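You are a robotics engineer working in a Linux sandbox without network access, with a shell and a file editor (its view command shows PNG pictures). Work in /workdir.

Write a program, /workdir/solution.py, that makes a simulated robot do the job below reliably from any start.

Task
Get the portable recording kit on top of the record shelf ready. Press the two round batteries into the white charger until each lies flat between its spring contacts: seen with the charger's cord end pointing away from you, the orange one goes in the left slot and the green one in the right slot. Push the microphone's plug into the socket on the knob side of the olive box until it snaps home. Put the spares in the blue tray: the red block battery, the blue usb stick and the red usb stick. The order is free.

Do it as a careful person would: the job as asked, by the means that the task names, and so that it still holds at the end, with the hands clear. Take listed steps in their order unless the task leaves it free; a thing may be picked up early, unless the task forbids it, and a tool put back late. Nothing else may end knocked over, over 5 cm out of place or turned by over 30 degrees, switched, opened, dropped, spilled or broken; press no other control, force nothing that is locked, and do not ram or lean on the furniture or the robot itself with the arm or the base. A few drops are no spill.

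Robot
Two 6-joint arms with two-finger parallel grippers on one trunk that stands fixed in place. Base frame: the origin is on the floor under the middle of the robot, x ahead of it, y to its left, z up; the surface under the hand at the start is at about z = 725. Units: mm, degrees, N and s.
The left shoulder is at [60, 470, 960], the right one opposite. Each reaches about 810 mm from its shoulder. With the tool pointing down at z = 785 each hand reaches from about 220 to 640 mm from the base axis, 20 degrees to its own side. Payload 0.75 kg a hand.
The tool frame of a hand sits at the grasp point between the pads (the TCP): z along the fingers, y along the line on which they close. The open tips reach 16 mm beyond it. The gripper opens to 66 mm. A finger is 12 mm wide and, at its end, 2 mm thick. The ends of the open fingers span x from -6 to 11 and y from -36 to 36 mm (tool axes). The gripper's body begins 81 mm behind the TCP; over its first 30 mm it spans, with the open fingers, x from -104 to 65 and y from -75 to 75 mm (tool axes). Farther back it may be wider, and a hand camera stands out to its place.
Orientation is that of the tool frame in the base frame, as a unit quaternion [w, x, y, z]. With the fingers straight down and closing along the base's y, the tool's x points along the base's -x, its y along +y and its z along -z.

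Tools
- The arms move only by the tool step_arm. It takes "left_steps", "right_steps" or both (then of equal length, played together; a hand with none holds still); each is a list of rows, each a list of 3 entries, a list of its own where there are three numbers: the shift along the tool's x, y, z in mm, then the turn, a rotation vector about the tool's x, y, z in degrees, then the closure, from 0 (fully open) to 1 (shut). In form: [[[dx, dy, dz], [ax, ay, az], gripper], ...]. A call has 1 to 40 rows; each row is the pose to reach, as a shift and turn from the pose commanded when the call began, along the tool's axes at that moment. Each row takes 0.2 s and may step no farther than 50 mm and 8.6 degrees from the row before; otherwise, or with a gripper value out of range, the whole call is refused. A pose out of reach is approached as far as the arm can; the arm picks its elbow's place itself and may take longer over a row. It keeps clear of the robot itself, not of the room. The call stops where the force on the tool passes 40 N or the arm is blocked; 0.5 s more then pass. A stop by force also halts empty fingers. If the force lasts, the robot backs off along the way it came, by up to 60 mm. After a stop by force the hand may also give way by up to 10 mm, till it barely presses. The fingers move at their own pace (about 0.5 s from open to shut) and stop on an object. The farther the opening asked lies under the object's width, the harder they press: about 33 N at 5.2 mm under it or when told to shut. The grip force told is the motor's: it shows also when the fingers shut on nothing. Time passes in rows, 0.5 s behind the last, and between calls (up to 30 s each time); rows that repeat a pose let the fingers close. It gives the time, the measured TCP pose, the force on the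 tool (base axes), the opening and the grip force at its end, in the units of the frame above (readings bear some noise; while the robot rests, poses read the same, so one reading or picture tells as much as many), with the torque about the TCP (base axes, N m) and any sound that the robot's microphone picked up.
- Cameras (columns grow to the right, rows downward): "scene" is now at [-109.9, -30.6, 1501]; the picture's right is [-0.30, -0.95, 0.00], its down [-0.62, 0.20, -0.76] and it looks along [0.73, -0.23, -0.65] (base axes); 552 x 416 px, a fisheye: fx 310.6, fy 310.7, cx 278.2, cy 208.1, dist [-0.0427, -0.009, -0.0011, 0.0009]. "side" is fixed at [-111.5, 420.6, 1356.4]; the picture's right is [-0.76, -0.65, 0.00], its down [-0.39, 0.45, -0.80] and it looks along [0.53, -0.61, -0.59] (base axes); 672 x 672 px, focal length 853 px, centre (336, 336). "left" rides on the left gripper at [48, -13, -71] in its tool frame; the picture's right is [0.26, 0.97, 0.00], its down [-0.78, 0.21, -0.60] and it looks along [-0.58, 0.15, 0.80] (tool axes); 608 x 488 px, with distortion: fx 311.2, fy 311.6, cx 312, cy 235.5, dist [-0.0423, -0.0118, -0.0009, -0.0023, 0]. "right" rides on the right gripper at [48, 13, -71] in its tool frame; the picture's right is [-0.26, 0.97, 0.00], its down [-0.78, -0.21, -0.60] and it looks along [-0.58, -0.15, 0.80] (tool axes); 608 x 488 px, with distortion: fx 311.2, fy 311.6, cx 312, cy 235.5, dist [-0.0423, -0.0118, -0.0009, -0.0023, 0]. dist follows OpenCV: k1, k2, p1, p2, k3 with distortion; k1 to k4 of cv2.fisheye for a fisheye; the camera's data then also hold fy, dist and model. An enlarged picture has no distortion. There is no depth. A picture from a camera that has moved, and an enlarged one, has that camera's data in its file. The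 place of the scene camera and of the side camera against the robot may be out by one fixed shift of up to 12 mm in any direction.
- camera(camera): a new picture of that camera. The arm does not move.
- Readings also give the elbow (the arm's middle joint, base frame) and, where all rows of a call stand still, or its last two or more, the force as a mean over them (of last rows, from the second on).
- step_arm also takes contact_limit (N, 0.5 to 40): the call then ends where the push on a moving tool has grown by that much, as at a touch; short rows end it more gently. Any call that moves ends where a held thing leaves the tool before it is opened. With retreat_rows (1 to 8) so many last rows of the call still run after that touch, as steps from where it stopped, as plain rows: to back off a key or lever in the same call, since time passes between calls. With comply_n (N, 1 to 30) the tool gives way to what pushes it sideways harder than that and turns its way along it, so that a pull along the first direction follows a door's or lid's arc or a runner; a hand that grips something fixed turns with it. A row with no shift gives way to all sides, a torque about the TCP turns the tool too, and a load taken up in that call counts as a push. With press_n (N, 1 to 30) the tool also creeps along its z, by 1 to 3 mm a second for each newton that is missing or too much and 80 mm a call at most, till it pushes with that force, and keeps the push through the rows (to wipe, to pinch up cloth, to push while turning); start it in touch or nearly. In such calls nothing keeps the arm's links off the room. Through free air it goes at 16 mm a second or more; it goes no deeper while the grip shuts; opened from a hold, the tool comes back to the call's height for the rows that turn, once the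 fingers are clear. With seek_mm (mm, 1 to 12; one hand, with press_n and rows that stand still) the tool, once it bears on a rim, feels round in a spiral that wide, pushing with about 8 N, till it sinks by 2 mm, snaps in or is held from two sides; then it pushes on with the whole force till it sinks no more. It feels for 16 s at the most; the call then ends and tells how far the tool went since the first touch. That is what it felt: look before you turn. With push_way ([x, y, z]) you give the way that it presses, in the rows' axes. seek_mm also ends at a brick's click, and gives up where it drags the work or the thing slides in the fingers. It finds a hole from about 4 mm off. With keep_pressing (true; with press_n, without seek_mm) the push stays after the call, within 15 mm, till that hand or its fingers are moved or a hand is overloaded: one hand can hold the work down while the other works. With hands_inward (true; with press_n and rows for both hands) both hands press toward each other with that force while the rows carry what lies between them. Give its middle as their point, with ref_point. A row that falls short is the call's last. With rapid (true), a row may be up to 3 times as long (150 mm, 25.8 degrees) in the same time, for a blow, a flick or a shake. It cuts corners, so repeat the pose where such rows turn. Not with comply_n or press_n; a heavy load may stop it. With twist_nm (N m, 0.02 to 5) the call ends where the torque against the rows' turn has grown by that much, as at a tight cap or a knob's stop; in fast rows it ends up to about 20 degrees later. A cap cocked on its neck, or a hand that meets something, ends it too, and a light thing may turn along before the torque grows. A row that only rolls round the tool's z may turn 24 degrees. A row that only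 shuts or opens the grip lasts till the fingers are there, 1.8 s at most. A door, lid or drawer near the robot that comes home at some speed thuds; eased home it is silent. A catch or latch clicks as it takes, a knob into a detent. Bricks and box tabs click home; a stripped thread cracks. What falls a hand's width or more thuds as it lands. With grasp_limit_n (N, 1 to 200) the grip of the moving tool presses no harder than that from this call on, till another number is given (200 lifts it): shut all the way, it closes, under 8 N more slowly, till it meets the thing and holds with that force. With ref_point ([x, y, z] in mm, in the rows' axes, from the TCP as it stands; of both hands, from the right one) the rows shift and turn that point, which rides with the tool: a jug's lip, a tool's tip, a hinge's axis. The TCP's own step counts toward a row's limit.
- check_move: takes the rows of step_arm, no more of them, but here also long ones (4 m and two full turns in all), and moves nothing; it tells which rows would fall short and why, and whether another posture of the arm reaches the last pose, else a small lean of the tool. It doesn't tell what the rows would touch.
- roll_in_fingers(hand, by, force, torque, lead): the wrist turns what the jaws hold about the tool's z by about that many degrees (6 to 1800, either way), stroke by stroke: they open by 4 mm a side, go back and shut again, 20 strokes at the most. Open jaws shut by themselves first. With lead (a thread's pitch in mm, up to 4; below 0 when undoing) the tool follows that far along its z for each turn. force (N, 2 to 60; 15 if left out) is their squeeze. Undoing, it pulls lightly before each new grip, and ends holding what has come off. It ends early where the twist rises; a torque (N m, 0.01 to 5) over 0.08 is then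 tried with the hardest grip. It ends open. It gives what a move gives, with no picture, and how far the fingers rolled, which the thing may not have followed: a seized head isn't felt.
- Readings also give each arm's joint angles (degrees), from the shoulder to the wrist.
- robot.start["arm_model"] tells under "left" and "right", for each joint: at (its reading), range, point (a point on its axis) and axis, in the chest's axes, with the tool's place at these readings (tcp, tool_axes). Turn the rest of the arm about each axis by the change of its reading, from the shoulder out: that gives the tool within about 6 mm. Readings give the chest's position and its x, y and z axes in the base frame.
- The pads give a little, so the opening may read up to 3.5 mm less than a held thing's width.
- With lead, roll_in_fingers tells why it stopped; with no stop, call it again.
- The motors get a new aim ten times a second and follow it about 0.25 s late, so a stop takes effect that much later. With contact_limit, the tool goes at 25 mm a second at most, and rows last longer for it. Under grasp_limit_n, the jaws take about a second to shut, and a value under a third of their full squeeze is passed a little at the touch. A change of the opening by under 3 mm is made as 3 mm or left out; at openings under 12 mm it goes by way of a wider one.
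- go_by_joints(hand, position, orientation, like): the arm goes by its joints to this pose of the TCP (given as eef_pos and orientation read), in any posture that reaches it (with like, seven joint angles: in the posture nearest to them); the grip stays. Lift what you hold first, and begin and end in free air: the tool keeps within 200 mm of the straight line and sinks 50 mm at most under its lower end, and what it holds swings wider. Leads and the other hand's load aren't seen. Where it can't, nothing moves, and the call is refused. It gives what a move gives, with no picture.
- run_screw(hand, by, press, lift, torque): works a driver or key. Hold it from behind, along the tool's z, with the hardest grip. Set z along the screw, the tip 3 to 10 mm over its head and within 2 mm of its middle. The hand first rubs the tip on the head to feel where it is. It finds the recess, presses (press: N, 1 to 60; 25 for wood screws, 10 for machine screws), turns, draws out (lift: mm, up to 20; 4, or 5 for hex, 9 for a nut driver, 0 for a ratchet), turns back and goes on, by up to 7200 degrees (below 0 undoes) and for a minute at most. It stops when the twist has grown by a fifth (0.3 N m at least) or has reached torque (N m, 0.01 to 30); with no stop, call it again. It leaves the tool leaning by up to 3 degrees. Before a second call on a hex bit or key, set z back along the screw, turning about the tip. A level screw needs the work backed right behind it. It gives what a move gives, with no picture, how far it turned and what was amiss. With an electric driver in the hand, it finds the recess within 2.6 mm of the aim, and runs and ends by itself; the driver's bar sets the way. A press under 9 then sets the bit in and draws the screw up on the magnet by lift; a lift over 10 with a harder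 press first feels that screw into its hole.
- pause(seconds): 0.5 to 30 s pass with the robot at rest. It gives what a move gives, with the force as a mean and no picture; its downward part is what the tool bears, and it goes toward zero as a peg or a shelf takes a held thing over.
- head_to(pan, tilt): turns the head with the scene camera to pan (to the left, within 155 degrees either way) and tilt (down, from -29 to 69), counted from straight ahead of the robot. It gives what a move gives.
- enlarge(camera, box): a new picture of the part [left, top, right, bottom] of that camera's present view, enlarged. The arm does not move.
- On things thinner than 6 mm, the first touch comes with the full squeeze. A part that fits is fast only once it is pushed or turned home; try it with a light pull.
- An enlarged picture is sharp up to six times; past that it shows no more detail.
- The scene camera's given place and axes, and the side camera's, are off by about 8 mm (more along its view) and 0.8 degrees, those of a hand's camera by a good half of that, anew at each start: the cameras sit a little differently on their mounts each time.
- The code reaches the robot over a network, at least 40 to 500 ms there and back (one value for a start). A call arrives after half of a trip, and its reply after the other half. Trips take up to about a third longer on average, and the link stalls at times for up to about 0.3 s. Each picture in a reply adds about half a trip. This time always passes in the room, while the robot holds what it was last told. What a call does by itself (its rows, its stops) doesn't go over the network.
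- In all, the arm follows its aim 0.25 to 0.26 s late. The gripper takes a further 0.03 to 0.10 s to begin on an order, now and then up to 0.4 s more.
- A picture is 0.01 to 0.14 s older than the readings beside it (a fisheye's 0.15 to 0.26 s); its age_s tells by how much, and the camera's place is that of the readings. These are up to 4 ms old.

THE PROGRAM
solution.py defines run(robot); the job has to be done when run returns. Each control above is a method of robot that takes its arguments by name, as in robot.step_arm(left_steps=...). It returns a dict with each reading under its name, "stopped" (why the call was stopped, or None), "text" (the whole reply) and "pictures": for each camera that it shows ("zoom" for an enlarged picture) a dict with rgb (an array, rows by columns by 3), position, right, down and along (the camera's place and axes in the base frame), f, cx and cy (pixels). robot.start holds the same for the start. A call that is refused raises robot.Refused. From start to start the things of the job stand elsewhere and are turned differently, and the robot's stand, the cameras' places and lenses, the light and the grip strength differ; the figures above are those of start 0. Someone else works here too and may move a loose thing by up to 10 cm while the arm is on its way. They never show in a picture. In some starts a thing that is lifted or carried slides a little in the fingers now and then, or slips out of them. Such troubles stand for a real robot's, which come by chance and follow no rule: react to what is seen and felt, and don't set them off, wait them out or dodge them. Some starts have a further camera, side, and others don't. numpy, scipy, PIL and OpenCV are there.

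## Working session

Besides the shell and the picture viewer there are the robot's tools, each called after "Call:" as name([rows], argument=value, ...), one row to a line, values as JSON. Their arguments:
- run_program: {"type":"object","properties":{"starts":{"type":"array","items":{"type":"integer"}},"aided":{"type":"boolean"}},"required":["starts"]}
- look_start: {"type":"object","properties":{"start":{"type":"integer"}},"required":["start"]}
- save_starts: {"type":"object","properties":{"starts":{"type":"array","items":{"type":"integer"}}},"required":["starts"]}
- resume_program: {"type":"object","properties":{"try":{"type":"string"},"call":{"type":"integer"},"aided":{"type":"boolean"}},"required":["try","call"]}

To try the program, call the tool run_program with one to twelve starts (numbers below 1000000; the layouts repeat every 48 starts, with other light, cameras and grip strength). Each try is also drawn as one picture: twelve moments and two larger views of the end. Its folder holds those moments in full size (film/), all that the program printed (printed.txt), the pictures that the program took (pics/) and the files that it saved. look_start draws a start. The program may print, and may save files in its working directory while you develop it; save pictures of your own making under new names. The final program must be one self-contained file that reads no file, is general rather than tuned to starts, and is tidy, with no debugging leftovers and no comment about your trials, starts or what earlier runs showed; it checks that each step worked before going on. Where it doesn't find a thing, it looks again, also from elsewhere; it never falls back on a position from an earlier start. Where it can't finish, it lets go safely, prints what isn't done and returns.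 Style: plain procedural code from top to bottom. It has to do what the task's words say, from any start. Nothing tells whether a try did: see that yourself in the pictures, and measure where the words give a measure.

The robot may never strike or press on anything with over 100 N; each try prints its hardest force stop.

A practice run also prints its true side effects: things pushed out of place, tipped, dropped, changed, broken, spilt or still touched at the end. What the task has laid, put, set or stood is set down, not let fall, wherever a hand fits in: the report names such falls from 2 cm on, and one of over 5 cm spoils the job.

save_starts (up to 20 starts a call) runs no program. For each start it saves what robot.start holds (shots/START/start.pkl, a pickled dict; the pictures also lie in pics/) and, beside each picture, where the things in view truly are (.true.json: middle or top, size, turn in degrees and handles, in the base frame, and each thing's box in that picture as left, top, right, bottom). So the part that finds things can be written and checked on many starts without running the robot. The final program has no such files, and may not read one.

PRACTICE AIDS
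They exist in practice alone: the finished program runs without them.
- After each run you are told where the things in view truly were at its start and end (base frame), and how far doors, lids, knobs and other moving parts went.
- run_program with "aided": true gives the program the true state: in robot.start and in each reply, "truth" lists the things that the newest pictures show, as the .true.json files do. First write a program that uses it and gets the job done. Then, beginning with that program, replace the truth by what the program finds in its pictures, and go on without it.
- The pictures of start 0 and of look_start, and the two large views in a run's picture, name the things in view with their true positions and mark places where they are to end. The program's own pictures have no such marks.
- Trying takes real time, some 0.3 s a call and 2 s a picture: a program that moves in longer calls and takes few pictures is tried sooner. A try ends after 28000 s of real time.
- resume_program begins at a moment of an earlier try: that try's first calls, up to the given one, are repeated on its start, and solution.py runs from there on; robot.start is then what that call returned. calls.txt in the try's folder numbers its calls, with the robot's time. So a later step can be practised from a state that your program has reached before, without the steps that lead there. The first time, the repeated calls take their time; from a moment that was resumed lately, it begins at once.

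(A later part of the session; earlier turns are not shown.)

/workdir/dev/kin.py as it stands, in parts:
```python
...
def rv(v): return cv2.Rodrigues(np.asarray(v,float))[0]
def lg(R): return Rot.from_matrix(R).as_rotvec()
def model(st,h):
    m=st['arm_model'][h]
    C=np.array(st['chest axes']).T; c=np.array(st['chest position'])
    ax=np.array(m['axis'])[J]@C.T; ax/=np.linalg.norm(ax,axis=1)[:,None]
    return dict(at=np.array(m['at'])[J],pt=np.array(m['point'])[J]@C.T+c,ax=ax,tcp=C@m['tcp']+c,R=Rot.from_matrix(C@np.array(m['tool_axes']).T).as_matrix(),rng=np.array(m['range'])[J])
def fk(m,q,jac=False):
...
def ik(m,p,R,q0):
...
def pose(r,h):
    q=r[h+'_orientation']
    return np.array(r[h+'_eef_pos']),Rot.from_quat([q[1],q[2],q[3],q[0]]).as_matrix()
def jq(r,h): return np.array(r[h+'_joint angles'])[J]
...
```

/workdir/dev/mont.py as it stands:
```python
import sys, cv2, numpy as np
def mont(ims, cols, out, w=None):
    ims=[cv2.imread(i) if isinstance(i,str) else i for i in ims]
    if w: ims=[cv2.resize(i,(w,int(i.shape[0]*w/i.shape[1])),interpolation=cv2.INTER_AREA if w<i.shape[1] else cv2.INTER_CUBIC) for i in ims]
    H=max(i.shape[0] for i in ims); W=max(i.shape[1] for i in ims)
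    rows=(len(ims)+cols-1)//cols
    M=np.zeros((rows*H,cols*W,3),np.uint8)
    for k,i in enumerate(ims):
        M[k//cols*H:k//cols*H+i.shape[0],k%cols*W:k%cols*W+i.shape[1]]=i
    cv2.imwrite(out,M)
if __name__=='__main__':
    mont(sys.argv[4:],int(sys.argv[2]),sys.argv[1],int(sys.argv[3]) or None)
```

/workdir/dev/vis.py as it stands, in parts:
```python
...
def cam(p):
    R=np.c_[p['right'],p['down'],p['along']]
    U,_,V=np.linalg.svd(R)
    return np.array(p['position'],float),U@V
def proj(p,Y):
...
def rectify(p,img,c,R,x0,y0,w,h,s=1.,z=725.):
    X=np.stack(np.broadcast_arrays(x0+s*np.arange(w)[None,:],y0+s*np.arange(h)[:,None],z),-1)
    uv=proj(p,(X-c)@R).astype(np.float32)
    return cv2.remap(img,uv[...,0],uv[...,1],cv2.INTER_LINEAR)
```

View /workdir/view/a.png

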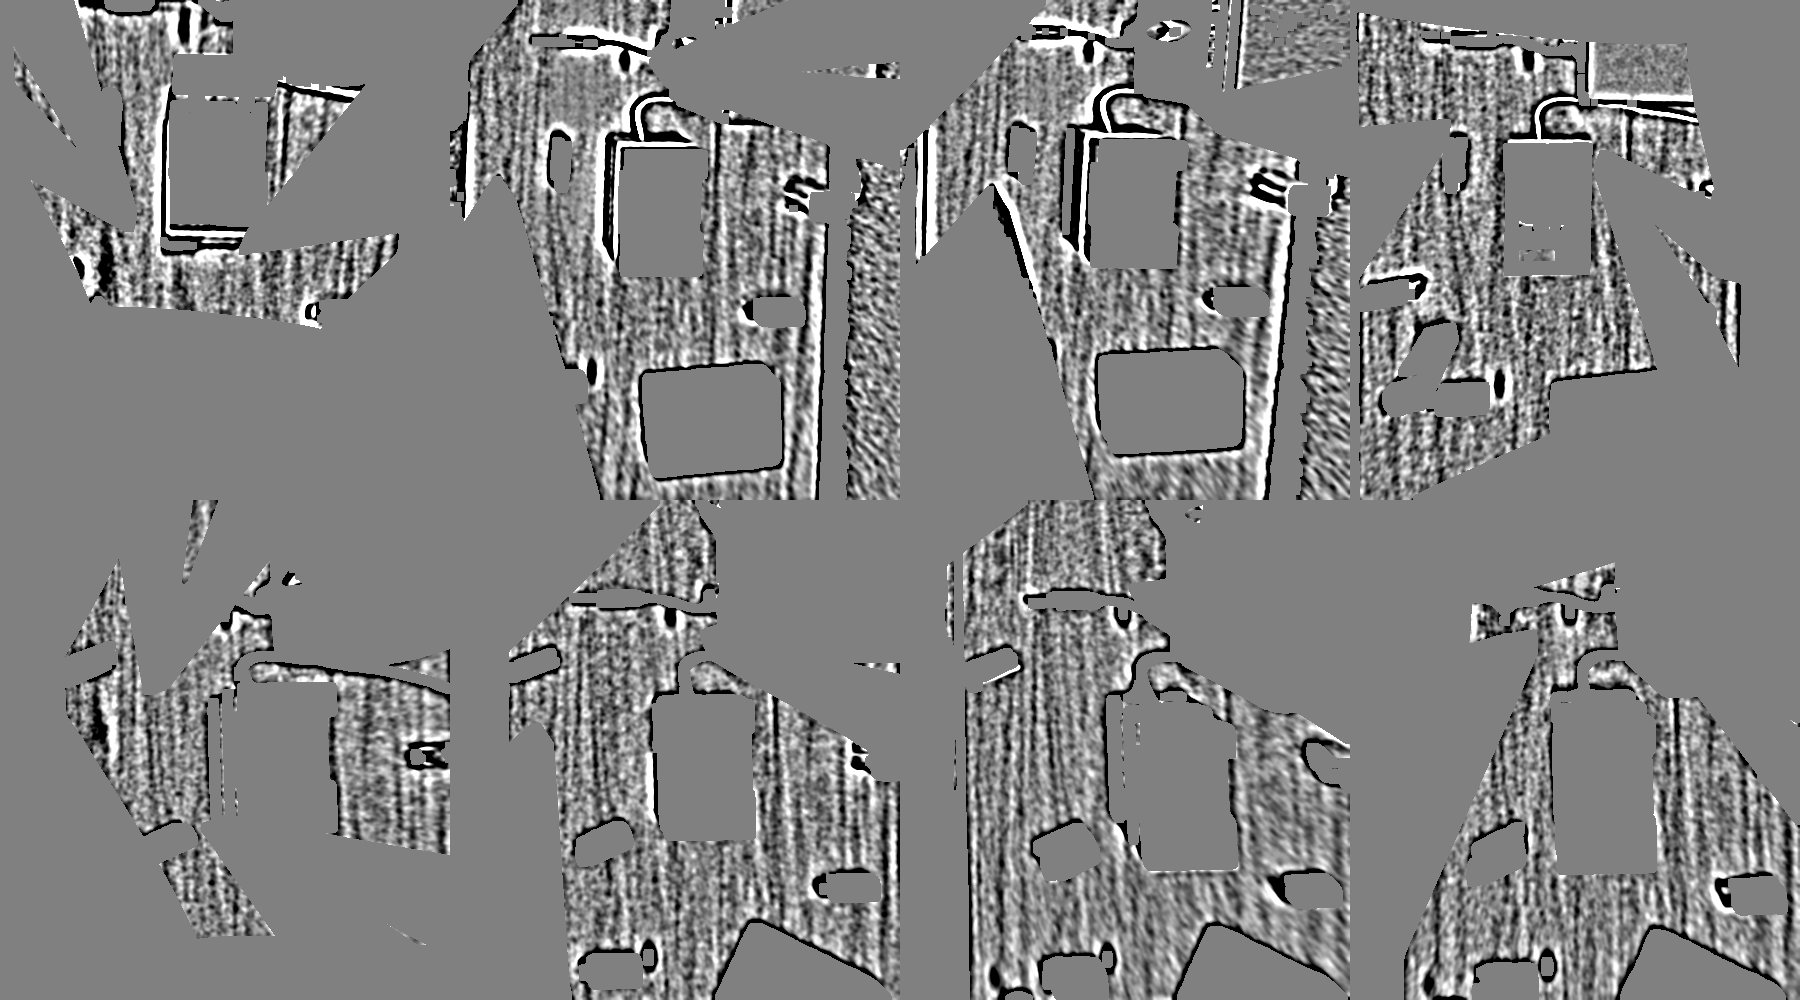

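```bash
cd /workdir; cat > dev/wood.py <<'E'
import numpy as np, cv2
from vis import *
from kin import rv,lg
Z=725.
def woodmask(rgb):
    f=cv2.GaussianBlur(rgb.astype(np.float32),(0,0),1.0)+2
    a=np.log(f[...,0]/f[...,1]);b=np.log(f[...,1]/f[...,2]);v=f[...,0]
    seed=(a>0.1)&(a<0.6)&(b>0.25)&(b<0.95)&(v>90)
    if seed.sum()<500: return np.zeros(v.shape,bool)
    a0,b0,v0=np.median(a[seed]),np.median(b[seed]),np.median(v[seed])
    g=np.log(f.sum(-1))
    gr=np.hypot(cv2.Sobel(g,cv2.CV_32F,1,0),cv2.Sobel(g,cv2.CV_32F,0,1))/8
    m=(abs(a-a0)<0.12)&(abs(b-b0)<0.25)&(v>0.4*v0)&(v<252)&(gr<0.035)
    m=cv2.morphologyEx(m.astype(np.uint8),cv2.MORPH_OPEN,np.ones((9,9),np.uint8))
    return cv2.erode(m,np.ones((5,5),np.uint8),borderValue=0,borderType=cv2.BORDER_CONSTANT)>0
X0,Y0,W,H=200,-450,520,800
def grain(p,c,R,s1=1.2,s2=4.):
    if 'wm' not in p:
        p['wm']=woodmask(p['rgb']).astype(np.float32)
        f=p['rgb'].astype(np.float32); p['lg']=np.log(f[...,0]+f[...,1]+5)
    X=np.stack(np.broadcast_arrays(X0+np.arange(W)[None,:],Y0+np.arange(H)[:,None],Z),-1).astype(np.float32)
    Y=(X-c)@R
    uv=proj(p,Y).astype(np.float32)
    d=np.linalg.norm(X-c,axis=-1)
    ok=(Y[...,2]>0.55*d)&(d*d/(c[2]-Z)<650)
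    m=((cv2.remap(p['wm'],uv[...,0],uv[...,1],cv2.INTER_LINEAR)>.99)&ok).astype(np.float32)
    g=cv2.remap(cv2.GaussianBlur(p['lg'],(0,0),np.clip(130/(c[2]-Z),.3,2)),uv[...,0],uv[...,1],cv2.INTER_LINEAR)
    B=lambda sx,sy:cv2.GaussianBlur(g*m,(0,0),sx,sigmaY=sy)/(cv2.GaussianBlur(m,(0,0),sx,sigmaY=sy)+1e-6)
    d=(B(s1,s1)-B(s2,s2))*m
    G=lambda a,sx,sy:cv2.GaussianBlur(a*m,(0,0),sx,sigmaY=sy)/(cv2.GaussianBlur(m,(0,0),sx,sigmaY=sy)+1e-6)
    d=(d-0.6*G(d,.3,8))*m
    d=d/np.sqrt(G(d*d,5,5)+1e-6)*m
    return d.astype(np.float32),m
def match(A,B,rad,hs=16,step=20):
    a,ma=A;b,mb=B
    fa=cv2.blur(ma,(2*hs+1,)*2);fb=cv2.blur(mb,(2*hs+1,)*2)
    out=[]
    for y in range(hs+rad,H-hs-rad,step):
        for x in range(hs+rad,W-hs-rad,step):
            if fa[y,x]<.7 or fb[y-rad:y+rad+1,x-rad:x+rad+1].max()<.7: continue
            t=a[y-hs:y+hs+1,x-hs:x+hs+1]
            s=cv2.matchTemplate(b[y-hs-rad:y+hs+rad+1,x-hs-rad:x+hs+rad+1],t,cv2.TM_CCORR)/(t*t).sum()
            j,i=np.unravel_index(s.argmax(),s.shape)
            if not(0<i<2*rad and 0<j<2*rad) or s[j,i]<.25: continue
            dx=.5*(s[j,i-1]-s[j,i+1])/(s[j,i-1]-2*s[j,i]+s[j,i+1]);dy=.5*(s[j-1,i]-s[j+1,i])/(s[j-1,i]-2*s[j,i]+s[j+1,i])
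            out.append([x+X0,y+Y0,x+X0+i-rad+dx,y+Y0+j-rad+dy,s[j,i]])
    return np.array(out).reshape(-1,5)
E
cat > dev/t4.py <<'E'
import pickle,sys,time
from kin import *
from wood import *
for s in (0,5,14):
    L=pickle.load(open(f'runs/004_start{s}/log.pkl','rb'))
    P=[r['pictures']['right'] for t,r,c in L if t=='cal' and 'right' in r['pictures']]
    t0=time.time()
    G=[grain(p,*cam(p)) for p in P]
    print(time.time()-t0)
    o=[]
    for i in range(len(P)-1):
        M=match(G[i],G[i+1],35)
        if len(M)<6: o.append((len(M),));continue
        Hm,inl=cv2.findHomography(M[:,:2],M[:,2:4],cv2.RANSAC,1.5)
        inl=inl.ravel()>0
        e=cv2.perspectiveTransform(M[inl,None,:2],Hm)[:,0]-M[inl,2:4]
        o.append((len(M),int(inl.sum()),e.std(0).round(2).tolist(),round(float(M[inl,4].mean()),2),np.median(M[inl,2:4]-M[inl,:2],0).round().tolist()))
    print(s,o,time.time()-t0)
E
python3 dev/t4.py
```

```text
2.0710947513580322
0 [(43, 39, [0.2, 0.22], 0.65, [1.0, -2.0]), (23, 18, [0.39, 0.37], 0.58, [-3.0, -2.0]), (59, 55, [0.19, 0.34], 0.68, [2.0, -0.0]), (71, 61, [0.25, 0.25], 0.65, [4.0, -3.0]), (55, 53, [0.16, 0.22], 0.73, [-2.0, 1.0]), (45, 38, [0.22, 0.22], 0.7, [7.0, 2.0]), (78, 63, [0.23, 0.29], 0.59, [0.0, 0.0]), (51, 49, [0.25, 0.42], 0.65, [3.0, -0.0]), (77, 65, [0.28, 0.33], 0.62, [-0.0, 6.0]), (30, 27, [0.19, 0.29], 0.67, [1.0, -8.0]), (61, 46, [0.26, 0.2], 0.66, [-2.0, 6.0]), (37, 37, [0.23, 0.28], 0.7, [5.0, -4.0]), (47, 40, [0.17, 0.2], 0.68, [-3.0, 4.0]), (65, 55, [0.12, 0.21], 0.7, [-1.0, 4.0]), (43, 26, [0.24, 0.31], 0.58, [3.0, 5.0]), (25, 24, [0.22, 0.17], 0.66, [-3.0, 4.0]), (63, 57, [0.24, 0.26], 0.69, [-1.0, -8.0]), (84, 65, [0.22, 0.34], 0.63, [-4.0, 4.0]), (61, 58, [0.18, 0.28], 0.66, [7.0, -2.0]), (56, 50, [0.19, 0.35], 0.67, [-8.0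, 4.0]), (74, 72, [0.23, 0.25], 0.71, [6.0, 2.0])] 2.248917579650879
1.9007484912872314
5 [(113, 100, [0.19, 0.33], 0.68, [3.0, -3.0]), (59, 44, [0.2, 0.33], 0.57, [2.0, 1.0]), (50, 40, [0.23, 0.25], 0.69, [-1.0, 0.0]), (31, 27, [0.25, 0.22], 0.66, [-3.0, 4.0]), (77, 62, [0.24, 0.22], 0.63, [2.0, -5.0]), (66, 57, [0.35, 0.28], 0.63, [8.0, -3.0]), (46, 34, [0.23, 0.24], 0.72, [-9.0, 1.0]), (82, 62, [0.3, 0.4], 0.62, [-2.0, 10.0]), (70, 68, [0.22, 0.31], 0.71, [-1.0, -5.0]), (72, 52, [0.25, 0.26], 0.58, [-4.0, 4.0]), (30, 24, [0.17, 0.28], 0.65, [11.0, -11.0]), (27, 23, [0.21, 0.2], 0.69, [-5.0, 4.0]), (73, 61, [0.21, 0.21], 0.73, [2.0, 3.0]), (52, 36, [0.35, 0.33], 0.57, [-2.0, -3.0]), (38, 30, [0.29, 0.29], 0.68, [4.0, 2.0]), (80, 72, [0.21, 0.31], 0.69, [-6.0, 5.0]), (90, 84, [0.21, 0.3], 0.71, [-1.0, 3.0]), (69, 47, [0.32, 0.32], 0.61, [1.0, 3.0]), (37, 31, [0.18, 0.35], 0.64, [-5.0, -2.0]), (67, 55, [0.22, 0.26], 0.63, [10.0, -7.0]), (73, 66, [0.25, 0.29], 0.68, [-7.0, 2.0])] 2.090562582015991
1.5085690021514893
14 [(34, 28, [0.21, 0.23], 0.77, [-0.0, -1.0]), (38, 29, [0.43, 0.17], 0.62, [3.0, 4.0]), (45, 41, [0.21, 0.16], 0.69, [0.0, -2.0]), (39, 29, [0.38, 0.2], 0.69, [-6.0, 0.0]), (75, 56, [0.38, 0.26], 0.67, [-1.0, 2.0]), (49, 39, [0.36, 0.33], 0.69, [4.0, 1.0]), (64, 54, [0.23, 0.27], 0.68, [-6.0, -4.0]), (44, 38, [0.22, 0.35], 0.68, [6.0, 3.0]), (73, 57, [0.22, 0.26], 0.78, [-4.0, -4.0]), (53, 52, [0.2, 0.28], 0.73, [0.0, 3.0]), (65, 55, [0.18, 0.33], 0.7, [4.0, -0.0]), (45, 31, [0.28, 0.3], 0.6, [-5.0, -0.0]), (50, 43, [0.28, 0.33], 0.69, [2.0, 0.0]), (46, 45, [0.18, 0.22], 0.79, [-1.0, -2.0]), (103, 84, [0.21, 0.25], 0.76, [-3.0, -2.0]), (87, 64, [0.24, 0.46], 0.72, [-1.0, 2.0]), (30, 17, [0.23, 0.26], 0.66, [3.0, 4.0]), (32, 29, [0.3, 0.37], 0.66, [3.0, -3.0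]), (65, 48, [0.25, 0.3], 0.67, [-5.0, -3.0]), (91, 68, [0.23, 0.41], 0.7, [6.0, 4.0]), (77, 66, [0.25, 0.35], 0.69, [1.0, -2.0])] 1.6892061233520508
```

```bash
cd /workdir; cat > dev/ba.py <<'E'
import pickle,sys,time
from kin import *
from wood import *
from scipy.optimize import least_squares
np.set_printoptions(precision=2,suppress=True,linewidth=200)
def hit(c,R,d,z=Z):
    w=d@R.T
    return c+w*((z-c[2])/w[:,2])[:,None]
def skew(v):
    S=np.zeros(v.shape[:-1]+(3,3));S[...,0,1]=-v[...,2];S[...,0,2]=v[...,1];S[...,1,0]=v[...,2];S[...,1,2]=-v[...,0];S[...,2,0]=-v[...,1];S[...,2,1]=v[...,0];return S
def hitJ(c,R,d):
    w=d@R.T; t=(Z-c[2])/w[:,2]; X=c+w*t[:,None]
    Pm=np.eye(3)[None,:2]-w[:,:2,None]/w[:,2,None,None]*np.array([0,0,1.])
    return X[:,:2],np.concatenate([Pm,-Pm@skew(X-c)],2)
def solve(P,rounds=(25,5,3)):
    C0=[cam(p) for p in P]; C=list(C0); n=len(P)
    for rad in rounds:
        G=[grain(p,*c) for p,c in zip(P,C)]
        obs=[]
        for i in range(n):
            for j in range(i+1,n):
                if (G[i][1]*G[j][1]).sum()<6000 or (rad>10 and j-i>3 and (i+j)%4): continue
                M=match(G[i],G[j],rad if (i<n//2)==(j<n//2) or rad<10 else 45)
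                if len(M)<12: continue
                Hm,inl=cv2.findHomography(M[:,:2],M[:,2:4],cv2.RANSAC,1.2)
                if inl is None or inl.sum()<12: continue
                M=M[inl.ravel()>0]
                a=(np.c_[M[:,:2],np.full(len(M),Z)]-C[i][0])@C[i][1];b=(np.c_[M[:,2:4],np.full(len(M),Z)]-C[j][0])@C[j][1]
                obs.append((i,j,a,b))
        for it in range(8):
            A=np.zeros((6*n,6*n));g=np.zeros(6*n);E=[]
            for i,j,a,b in obs:
                Xa,Ja=hitJ(*C[i],a);Xb,Jb=hitJ(*C[j],b)
                e=Xa-Xb;E.append(e)
                w=1/.3**2/(1+(e*e).sum(1)/(.6 if it>2 else 5)**2)
                Jm=np.concatenate([Ja,-Jb],2);idx=np.r_[6*i:6*i+6,6*j:6*j+6]
                A[np.ix_(idx,idx)]+=np.einsum('n,nki,nkj->ij',w,Jm,Jm);g[idx]+=np.einsum('n,nki,nk->i',w,Jm,e)
            for i in range(n):
                w=np.r_[[1/10**2]*3,[1/.1**2]*3];e=np.r_[C[i][0]-C0[i][0],lg(C[i][1]@C0[i][1].T)]
                A[6*i:6*i+6,6*i:6*i+6]+=np.diag(w);g[6*i:6*i+6]+=w*e
            s=np.zeros(6*n);s[2::6]=1/n
            A+=1e6*np.outer(s,s);g+=1e6*s*np.mean([a[0][2]-b[0][2] for a,b in zip(C,C0)])
            d=-np.linalg.solve(A,g).reshape(n,6)
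            C=[(c+x[:3],rv(x[3:])@R) for (c,R),x in zip(C,d)]
        print(rad,len(obs),len(np.concatenate(E)),np.concatenate(E).std(0))
    cov=np.linalg.inv(A)
    return C,obs
if __name__=='__main__':
  for s in sys.argv[1:]:
    L=pickle.load(open(f'runs/004_start{s}/log.pkl','rb'))
    V=[]
    for k,(t,r,c) in enumerate(L):
        if t=='cal':
            h=list(r['pictures'])[0]
            V.append(dict(h=h,p=r['pictures'][h],r=L[k-1][1],prev=L[k-3][1] if 'left_eef_pos' in L[k-3][1] else L[k-2][1],cmd=c[h]))
    C,obs=solve([v['p'] for v in V])
    for v,c in zip(V,C):
        v['C']=c
        v['p'].pop('wm');v['p'].pop('lg')
    pickle.dump((L[0][1],V,obs),open(f'dev/ba{s}.pkl','wb'))
E
python3 dev/ba.py 0 5 14
cat > dev/t5.py <<'E'
import pickle,sys
from kin import *
from vis import *
from scipy.optimize import least_squares
np.set_printoptions(precision=2,suppress=True,linewidth=220)
s=sys.argv[1]
st,V,obs=pickle.load(open(f'dev/ba{s}.pkl','rb'))
M={h:model(st,h) for h in('left','right')}
for v in V:
    h=v['h'];p,R=pose(v['r'],h);c,Rc=cam(v['p'])
    v['mount']=(R.T@(c-p),R.T@Rc)
mount={h:(np.median([v['mount'][0] for v in V if v['h']==h],0),Rot.from_matrix([v['mount'][1] for v in V if v['h']==h]).mean().as_matrix()) for h in M}
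print(mount)
for v in V:
    h=v['h'];c,Rc=cam(v['p']);R=Rc@mount[h][1].T;p=c-R@mount[h][0]
    v['q']=ik(M[h],p,R,jq(v['r'],h))[0]
    v['qc']=ik(M[h],*v['cmd'],v['q'])[0]
def res(x,out=False):
    r=[];O=[]
    Rg=rv([0,0,x[2]/57.3])
    for v in V:
        h=v['h'];y=x[5:17] if h=='right' else x[17:29]
        p,R,Jm,_,_=fk(M[h],v['q']+y[:6],True)
        c=p+R@(mount[h][0]+y[6:9]);Rc=R@rv(y[9:12]/57.3)@mount[h][1]
        c1=Rg@(v['C'][0]-[400,0,725])*(1+x[3]/100)+[400+x[0],x[1],725+x[4]];R1=Rg@v['C'][1]
        e=np.r_[c1-c,lg(R1@Rc.T)]
        r+=list(e*[1,1,1,250,250,250])
        Jc=Jm.copy();Jc[:3]+=np.cross(Jm[3:].T,c-p).T
        O.append((e*[1,1,1,57.3,57.3,57.3],np.linalg.solve(Jc,e)*57.3))
    return O if out else np.r_[r,x[:5]/[10,10,2,5,5],x[5:]/np.tile([2]*6+[4]*3+[.5]*3,2)]
o=least_squares(res,np.zeros(29))
print(o.x[:5],o.x[5:17],o.x[17:],sep='\n')
O=res(o.x,True)
for v,(e,dq) in zip(V,O):
    if v['h']=='right' or len(sys.argv)>2: print(v['h'][0],e,'dq',dq,'qc-q',v['qc']-v['q'],v['q'].round())
print(np.std([e for e,_ in O],0),np.std([e for _,e in O],0))
E
python3 dev/t5.py 0
```

```text
25 290 10879 [0.33 0.36]
5 878 32063 [0.24 0.28]
3 867 31016 [0.23 0.27]
25 321 16261 [0.28 0.31]
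5 880 41401 [0.2  0.23]
3 876 39493 [0.19 0.21]
25 319 16255 [0.29 0.33]
5 906 45093 [0.23 0.25]
3 896 42851 [0.21 0.24]
{'left': (array([ 47.79, -13.01, -69.79]), array([[ 0.26, -0.78, -0.58],
       [ 0.97,  0.21,  0.15],
       [ 0.  , -0.6 ,  0.8 ]])), 'right': (array([ 48.4 ,  13.15, -71.34]), array([[-0.25, -0.78, -0.58],
       [ 0.97, -0.2 , -0.15],
       [ 0.  , -0.6 ,  0.8 ]]))}
[-2.69  0.29  0.42  0.1  -0.43]
[ 0.15  0.33 -0.71  0.41  0.69 -4.11  7.02  2.49 -2.49 -0.05 -0.48 -0.26]
[ 0.49  0.11  0.21 -1.91  0.3  -2.56  0.56 -5.08  2.36 -0.37  0.29  0.22]
r [-0.43  0.3   0.7  -0.02  0.04 -0.1 ] dq [ 0.05  0.01 -0.15  0.03  0.22  0.09] qc-q [ 0.09 -0.98  0.14 -0.5  -0.09  0.26] [ 61.  62.  38. -19.  78. 135.]
r [-0.09  0.98  0.3  -0.17  0.08 -0.04] dq [ 0.07  0.23 -0.56  0.04  0.52 -0.02] qc-q [-0.28 -2.45 -0.9   0.27  0.49 -0.59] [ 58.  54.  59. -15.  62. 126.]
r [-0.05 -0.72 -0.32  0.01  0.11  0.04] dq [-0.06 -0.06  0.21  0.11 -0.02 -0.15] qc-q [-0.19 -2.17 -1.    0.5   0.26 -0.5 ] [47. 48. 58. 24. 70. 90.]
r [ 0.31 -0.05  0.37 -0.08  0.05 -0.04] dq [-0.03  0.08 -0.22  0.    0.24  0.03] qc-q [ 0.16 -0.09 -1.24 -0.02  0.55 -0.45] [58. 51. 46.  3. 83. 89.]
r [-0.36  0.08  0.14  0.01  0.06  0.1 ] dq [ 0.02 -0.01 -0.01  0.11  0.04 -0.15] qc-q [-0.16 -2.48 -0.25  0.08  0.1  -0.56] [58. 30. 96. -1. 41. 77.]
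r [-0.28  0.95  0.96  0.03  0.11  0.01] dq [ 0.05 -0.   -0.23  0.32  0.2  -0.25] qc-q [ 0.37 -1.4  -0.19 -0.23  0.    0.25] [ 68.  29. 102. -27.  34.  97.]
r [ 1.07 -0.14  0.67  0.01  0.03 -0.14] dq [-0.13  0.19 -0.49  0.03  0.3   0.  ] qc-q [ 0.01 -0.24 -0.93 -0.17  0.35 -0.05] [ 61.  53.  34.  -4. 112.  31.]
r [-0.14 -0.44 -0.44 -0.    0.04  0.13] dq [-0.02  0.02  0.08  0.03 -0.01 -0.19] qc-q [ 0.03 -2.27 -0.29 -0.    0.09  0.1 ] [ 41.  29.  98.  22.  55. -19.]
r [ 0.28 -0.39 -0.19 -0.07 -0.02 -0.07] dq [-0.05 -0.01  0.07 -0.05 -0.02  0.02] qc-q [ 0.31 -0.24 -0.71 -0.18  0.03  0.08] [ 49.  42.  54.   5. 103.   1.]
r [ 0.48  0.15  0.24 -0.    0.02 -0.02] dq [-0.04  0.07 -0.17  0.02  0.11 -0.05] qc-q [ 0.35 -2.37 -0.29 -0.28  0.04  0.45] [ 55.  38.  73. -10.  78.   2.]
r [ 0.2  -0.69 -0.73  0.06  0.03  0.14] dq [-0.1   0.02  0.14  0.11 -0.14 -0.32] qc-q [-0.43 -2.23 -0.18  0.15  0.46 -0.21] [ 46.   9. 114.   8.  54. -15.]
r [-0.39  0.68 -0.08  0.07  0.01  0.08] dq [ 0.1   0.04 -0.06  0.04 -0.04  0.01] qc-q [ 0.07 -0.42  0.18 -0.47 -0.21  0.23] [ 62.  13. 119. -26.  37.  24.]
r [-0.12  0.37 -0.28  0.07  0.09  0.13] dq [ 0.02  0.07 -0.02  0.23 -0.09 -0.26] qc-q [-0.35 -2.11  0.36  0.48  0.01 -0.59] [ 54.  -3. 137. -14.  32.  -3.]
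r [ 0.18  0.31  0.17  0.04 -0.04  0.02] dq [ 0.01  0.02 -0.09 -0.01  0.01 -0.01] qc-q [ 0.23 -0.36 -1.    0.02  0.57 -0.18] [ 57.  30.  88. -12.  73. -11.]
r [ 0.26 -0.35  0.14  0.13 -0.02  0.03] dq [-0.05 -0.1   0.12  0.03 -0.15 -0.06] qc-q [ 0.08 -0.22 -0.87 -0.37  0.42 -0.04] [ 57.  39.  71. -13.  82. -15.]
r [-0.48  0.02 -0.36  0.    0.    0.04] dq [ 0.05 -0.02  0.11 -0.01 -0.09  0.03] qc-q [-0.03 -2.77  0.19  0.11  0.06 -0.29] [ 45.  30.  97. -15.  49. -33.]
r [-0.04  0.15  0.3   0.05 -0.04 -0.03] dq [ 0.01 -0.01 -0.05  0.    0.01  0.04] qc-q [ 0.26 -0.48 -0.34 -0.32  0.22 -0.04] [ 55.  48.  58. -26.  82. -46.]
r [-0.08 -0.16 -0.19 -0.02 -0.01 -0.01] dq [-0.   -0.01  0.06 -0.02 -0.05  0.01] qc-q [-0.05 -2.65  0.08  0.11  0.05  0.01] [ 45.  36.  77.  -2.  74. -62.]
r [-0.02 -0.09 -0.67 -0.07  0.05  0.04] dq [ 0.    0.09 -0.01 -0.03  0.02 -0.02] qc-q [-0.29 -0.11 -0.25  0.61 -0.25 -0.68] [ 39.  40.  79.  12.  59. -83.]
r [-0.11 -0.59 -0.66 -0.03 -0.   -0.05] dq [-0.04 -0.04  0.21 -0.02 -0.15  0.01] qc-q [-0.34 -1.93 -1.94 -0.2   0.82 -0.64] [ 38.  37.  67.  -0.  84. -86.]
r [-0.1   0.42 -0.28  0.04  0.07  0.1 ] dq [ 0.02  0.04 -0.04  0.15 -0.01 -0.18] qc-q [ 0.09 -1.57  0.22 -0.35 -0.52  0.29] [ 49.  33.  96. -15.  38. -73.]
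r [-0.07 -0.37 -0.29  0.03  0.   -0.1 ] dq [-0.03 -0.04  0.12  0.02 -0.08  0.09] qc-q [-0.4  -0.31 -0.81  0.04  0.14 -0.43] [  46.   38.   62.  -16.   82. -100.]
[0.28 0.39 0.45 0.05 0.05 0.06] [0.04 0.07 0.17 0.08 0.14 0.1 ]
```

```bash
cd /workdir; cat >> dev/t5.py <<'E'
x=o.x;Rg=rv([0,0,x[2]/57.3])
for v in V:
    v['T']=(Rg@(v['C'][0]-[400,0,725])*(1+x[3]/100)+[400+x[0],x[1],725+x[4]],Rg@v['C'][1])
cal={h:(y[:6],mount[h][0]+y[6:9],rv(y[9:12]/57.3)@mount[h][1]) for h,y in(('right',x[5:17]),('left',x[17:29]))}
pickle.dump((st,V,cal),open(f'dev/cal{s}.pkl','wb'))
E
for s in 0 5 14; do python3 dev/t5.py $s | grep -v '^r \[' | tail -4; done
cat > dev/t6.py <<'E'
import pickle,sys
from kin import *
from vis import *
from mont import mont
st,V,cal=pickle.load(open('dev/cal0.pkl','rb'))
ims=[]
for z in(754,750,746,741):
    A=[]
    for v in V:
        c,R=v['T']
        d=np.array([430,-50,z])-c
        if np.linalg.norm(d)<300 and -d[2]/np.linalg.norm(d)>.8:
            im=rectify(v['p'],v['p']['rgb'],c,R,380,-120,500,700,.2,z).astype(float)
            im[cv2.dilate((im.max(-1)<45).astype(np.uint8),np.ones((15,15)))>0]=np.nan
            A.append(im)
    im=np.nan_to_num(np.nanmean(A,0))[...,::-1]
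    im=np.ascontiguousarray(np.clip((im-60)*1.5,0,255).astype(np.uint8))
    for x in range(0,500,50): cv2.line(im,(x,0),(x,10),(0,0,255)); cv2.putText(im,str(x//5-50),(x+2,20),0,.4,(255,255,255))
    for y in range(0,700,50): cv2.line(im,(0,y),(10,y),(0,0,255)); cv2.putText(im,str(y//5-70),(12,y+4),0,.4,(255,255,255))
    ims.append(im);print(len(A))
mont(ims,4,'view/a.png')
E
python3 dev/t6.py 2>/dev/null
```

```text
[-2.69  0.29  0.42  0.1  -0.43]
[ 0.15  0.33 -0.71  0.41  0.69 -4.11  7.02  2.49 -2.49 -0.05 -0.48 -0.26]
[ 0.49  0.11  0.21 -1.91  0.3  -2.56  0.56 -5.08  2.36 -0.37  0.29  0.22]
[0.28 0.39 0.45 0.05 0.05 0.06] [0.04 0.07 0.17 0.08 0.14 0.1 ]
[ 3.78  1.51 -0.75 -0.63 -1.2 ]
[ 0.16 -0.05  0.04 -0.19 -2.37  1.43 -1.43  4.02  4.09  0.35  0.31  0.03]
[-1.07 -0.25  0.03  2.39 -1.59 -1.97 -0.4  -0.87  2.2   0.01 -0.17  0.14]
[0.4  0.48 0.47 0.17 0.12 0.11] [0.06 0.15 0.29 0.21 0.28 0.15]
[ 3.15  2.5   1.68 -1.82  0.55]
[ 0.24  0.19  0.07 -1.23 -0.01 -0.14 -8.59 -6.28  7.67  0.05  0.1   0.04]
[-1.36  0.   -0.08  3.19  0.78 -0.19  0.18 -3.93 -1.8   0.   -0.32  0.06]
[0.33 0.39 0.6  0.08 0.05 0.07] [0.05 0.06 0.12 0.09 0.11 0.09]
8
7
8
8
```

View /workdir/view/a.png

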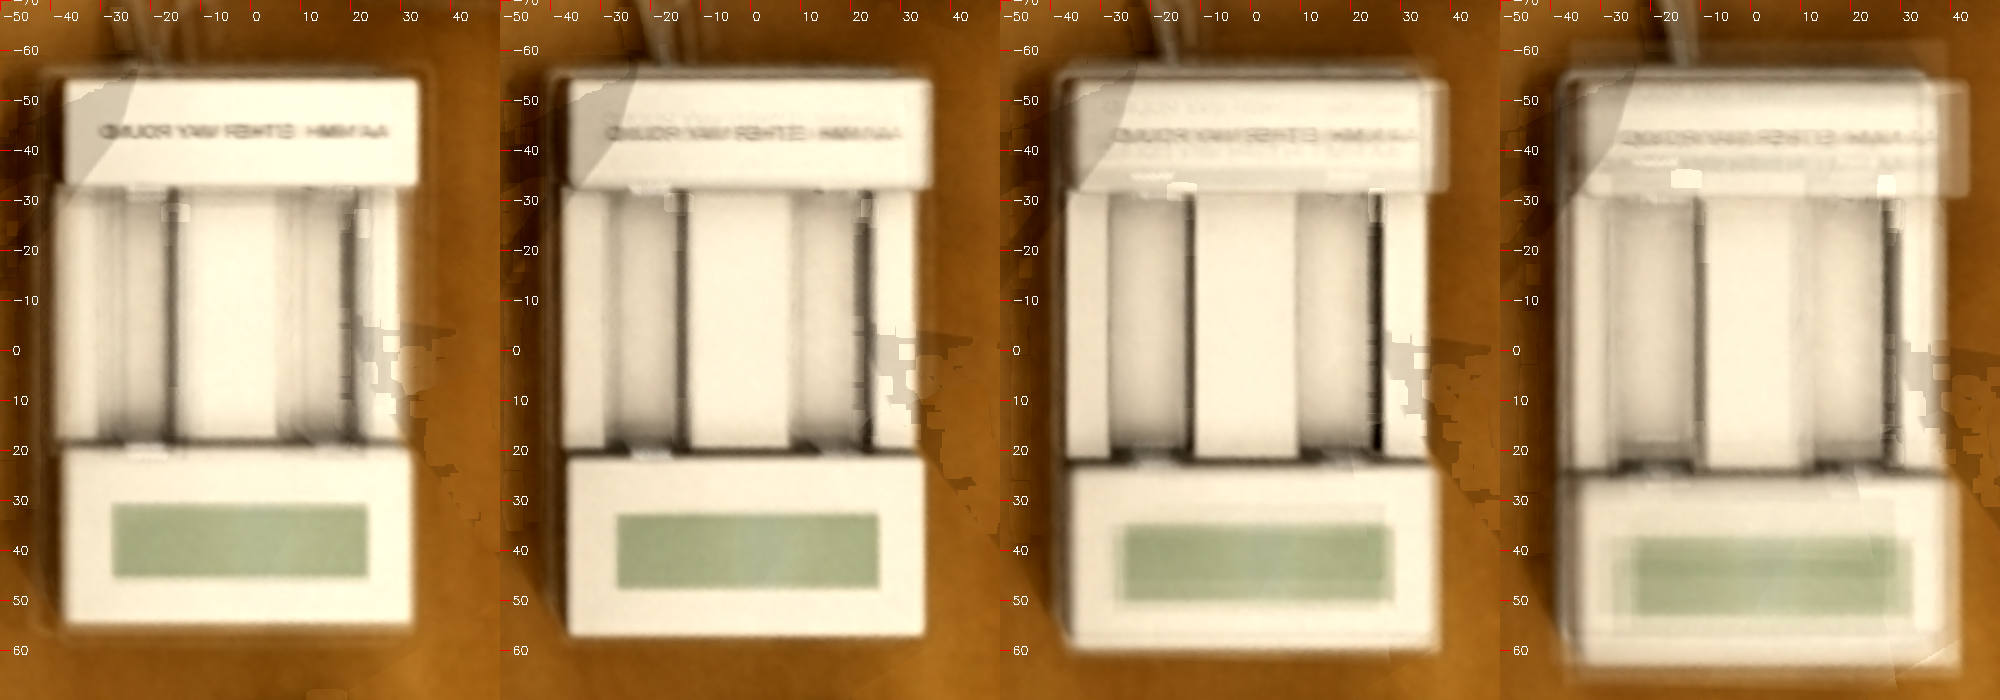

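```bash
cd /workdir; cat > dev/t7.py <<'E'
import pickle,sys
from kin import *
np.set_printoptions(precision=2,suppress=True,linewidth=200)
for s in(0,5,14):
  L=pickle.load(open(f'runs/004_start{s}/log.pkl','rb'))
  st=L[0][1]
  for h in('right','left'):
    m=model(st,h);prev=None;D=[]
    for tag,r,cmd in L[3:]:
        if h+'_eef_pos' in r:
            q,_=ik(m,*pose(r,h),jq(r,h)); qc,e=ik(m,*cmd[h],q)
            Jm=fk(m,q,True)[2]
            tau=Jm.T@np.r_[np.array(r[h+'_wrist_force'])/1000,r[h+'_moment']]
            if prev is not None and np.abs(q-prev).max()>.3: D.append(np.r_[q-prev,qc-q,tau,q,fk(m,q)[0]])
            prev=q
    D=np.array(D)
    print(s,h)
    for j in range(6):
        e=D[:,6+j];t=D[:,12+j];k=np.polyfit(e,t,1)
        up=D[:,j]>3;dn=D[:,j]<-3
        print('  j',j,'tau=',k,'res %.2f'%np.std(t-np.polyval(k,e)),'up %.2f+-%.2f dn %.2f+-%.2f'%(e[up].mean(),e[up].std(),e[dn].mean(),e[dn].std()),'tau up %.2f+-%.2f dn %.2f+-%.2f'%(t[up].mean(),t[up].std(),t[dn].mean(),t[dn].std()))
E
python3 dev/t7.py
```

```text
0 right
  j 0 tau= [-1.32 -0.02] res 0.51 up 0.29+-0.07 dn -0.18+-0.15 tau up -0.28+-0.79 dn 0.43+-0.70
  j 1 tau= [-0.01  0.49] res 1.77 up -0.24+-0.14 dn -2.40+-0.45 tau up 0.95+-1.61 dn 0.29+-1.35
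  j 2 tau= [-6.61 -2.78] res 2.21 up 0.26+-0.14 dn -1.00+-0.43 tau up -4.35+-0.93 dn 5.07+-1.19
  j 3 tau= [-0.11  0.06] res 0.23 up 0.39+-0.31 dn -0.45+-0.31 tau up -0.03+-0.29 dn -0.01+-0.24
  j 4 tau= [ 4.89 -0.98] res 2.24 up 0.44+-0.27 dn -0.24+-0.23 tau up 2.55+-2.50 dn -2.08+-2.10
  j 5 tau= [0.01 0.01] res 0.04 up 0.37+-0.16 dn -0.30+-0.30 tau up 0.01+-0.06 dn 0.00+-0.06
0 left
  j 0 tau= [-1.08 -0.19] res 0.72 up 0.14+-0.11 dn -0.17+-0.09 tau up -0.41+-0.86 dn -0.28+-0.81
  j 1 tau= [0.49 1.08] res 1.90 up -0.12+-0.36 dn -2.67+-0.19 tau up 1.83+-1.79 dn -0.25+-0.68
  j 2 tau= [-4.99 -1.61] res 3.20 up 0.36+-0.30 dn -1.31+-0.60 tau up -5.22+-1.47 dn 6.09+-1.08
  j 3 tau= [0.04 0.05] res 0.27 up 0.43+-0.25 dn -0.34+-0.19 tau up 0.03+-0.28 dn 0.10+-0.33
  j 4 tau= [3.8  0.25] res 3.27 up 0.64+-0.41 dn -0.39+-0.24 tau up 4.27+-1.40 dn -2.14+-2.96
  j 5 tau= [-0.04 -0.  ] res 0.04 up 0.30+-0.23 dn -0.35+-0.27 tau up -0.02+-0.04 dn 0.02+-0.04
5 right
  j 0 tau= [-0.47 -0.08] res 0.47 up 0.25+-0.18 dn -0.26+-0.18 tau up -0.19+-0.70 dn 0.04+-0.57
  j 1 tau= [0.21 0.68] res 1.71 up -0.15+-0.25 dn -2.21+-0.47 tau up 1.88+-0.55 dn 0.49+-1.63
  j 2 tau= [-5.98 -2.84] res 2.14 up 0.38+-0.25 dn -1.09+-0.56 tau up -4.52+-0.93 dn 5.10+-1.19
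  j 3 tau= [0.01 0.03] res 0.22 up 0.34+-0.31 dn -0.65+-0.34 tau up -0.01+-0.27 dn -0.06+-0.31
  j 4 tau= [ 4.69 -1.09] res 2.05 up 0.48+-0.33 dn -0.42+-0.20 tau up 2.41+-2.26 dn -2.27+-2.02
  j 5 tau= [0.01 0.01] res 0.04 up 0.51+-0.49 dn -0.32+-0.29 tau up 0.00+-0.04 dn -0.00+-0.05
5 left
  j 0 tau= [-1.42  0.16] res 0.85 up 0.22+-0.12 dn -0.17+-0.17 tau up -0.15+-1.03 dn 0.70+-0.61
  j 1 tau= [0.55 1.48] res 1.85 up -0.27+-0.26 dn -2.51+-0.15 tau up 2.11+-0.98 dn 0.18+-1.55
  j 2 tau= [-6.15 -1.55] res 3.88 up 0.14+-0.40 dn -0.80+-0.49 tau up -5.14+-1.06 dn 6.32+-0.61
  j 3 tau= [-0.1  -0.03] res 0.26 up 0.38+-0.17 dn -0.30+-0.23 tau up -0.07+-0.27 dn 0.05+-0.28
  j 4 tau= [4.19 0.85] res 3.44 up 0.38+-0.28 dn -0.41+-0.25 tau up 3.36+-3.28 dn -1.45+-3.04
  j 5 tau= [-0.01 -0.02] res 0.03 up 0.41+-0.22 dn -0.33+-0.28 tau up -0.02+-0.03 dn -0.00+-0.03
14 right
  j 0 tau= [-1.26 -0.1 ] res 0.55 up 0.17+-0.07 dn -0.17+-0.16 tau up -0.64+-1.07 dn 0.03+-0.59
  j 1 tau= [0.19 0.84] res 1.91 up 0.02+-0.33 dn -2.56+-0.39 tau up 2.11+-0.71 dn 0.51+-1.80
  j 2 tau= [-6.27 -2.59] res 3.12 up 0.26+-0.30 dn -1.37+-0.71 tau up -5.10+-1.39 dn 6.22+-0.46
  j 3 tau= [-0.05  0.04] res 0.18 up 0.35+-0.16 dn -0.55+-0.28 tau up -0.02+-0.22 dn 0.10+-0.27
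  j 4 tau= [ 2.99 -0.77] res 3.01 up 0.43+-0.38 dn -0.37+-0.31 tau up 2.01+-3.27 dn -2.66+-2.51
  j 5 tau= [-0.    0.01] res 0.05 up 0.25+-0.32 dn -0.34+-0.25 tau up 0.01+-0.06 dn -0.00+-0.04
14 left
  j 0 tau= [-1.85 -0.14] res 1.08 up 0.21+-0.05 dn -0.21+-0.07 tau up -0.37+-1.04 dn 0.58+-0.45
  j 1 tau= [0.77 2.48] res 1.66 up -0.21+-0.23 dn -2.59+-0.25 tau up 2.48+-0.66 dn 0.13+-1.21
  j 2 tau= [-4.98 -1.71] res 3.55 up 0.18+-0.39 dn -1.29+-0.61 tau up -5.07+-1.14 dn 5.82+-1.08
  j 3 tau= [-0.16  0.04] res 0.29 up 0.39+-0.34 dn -0.42+-0.17 tau up 0.00+-0.19 dn 0.15+-0.38
  j 4 tau= [1.9 0.7] res 3.82 up 0.56+-0.49 dn -0.35+-0.36 tau up 1.81+-3.77 dn -0.03+-4.04
  j 5 tau= [ 0.01 -0.02] res 0.05 up 0.27+-0.23 dn -0.26+-0.26 tau up -0.03+-0.04 dn -0.00+-0.05
```

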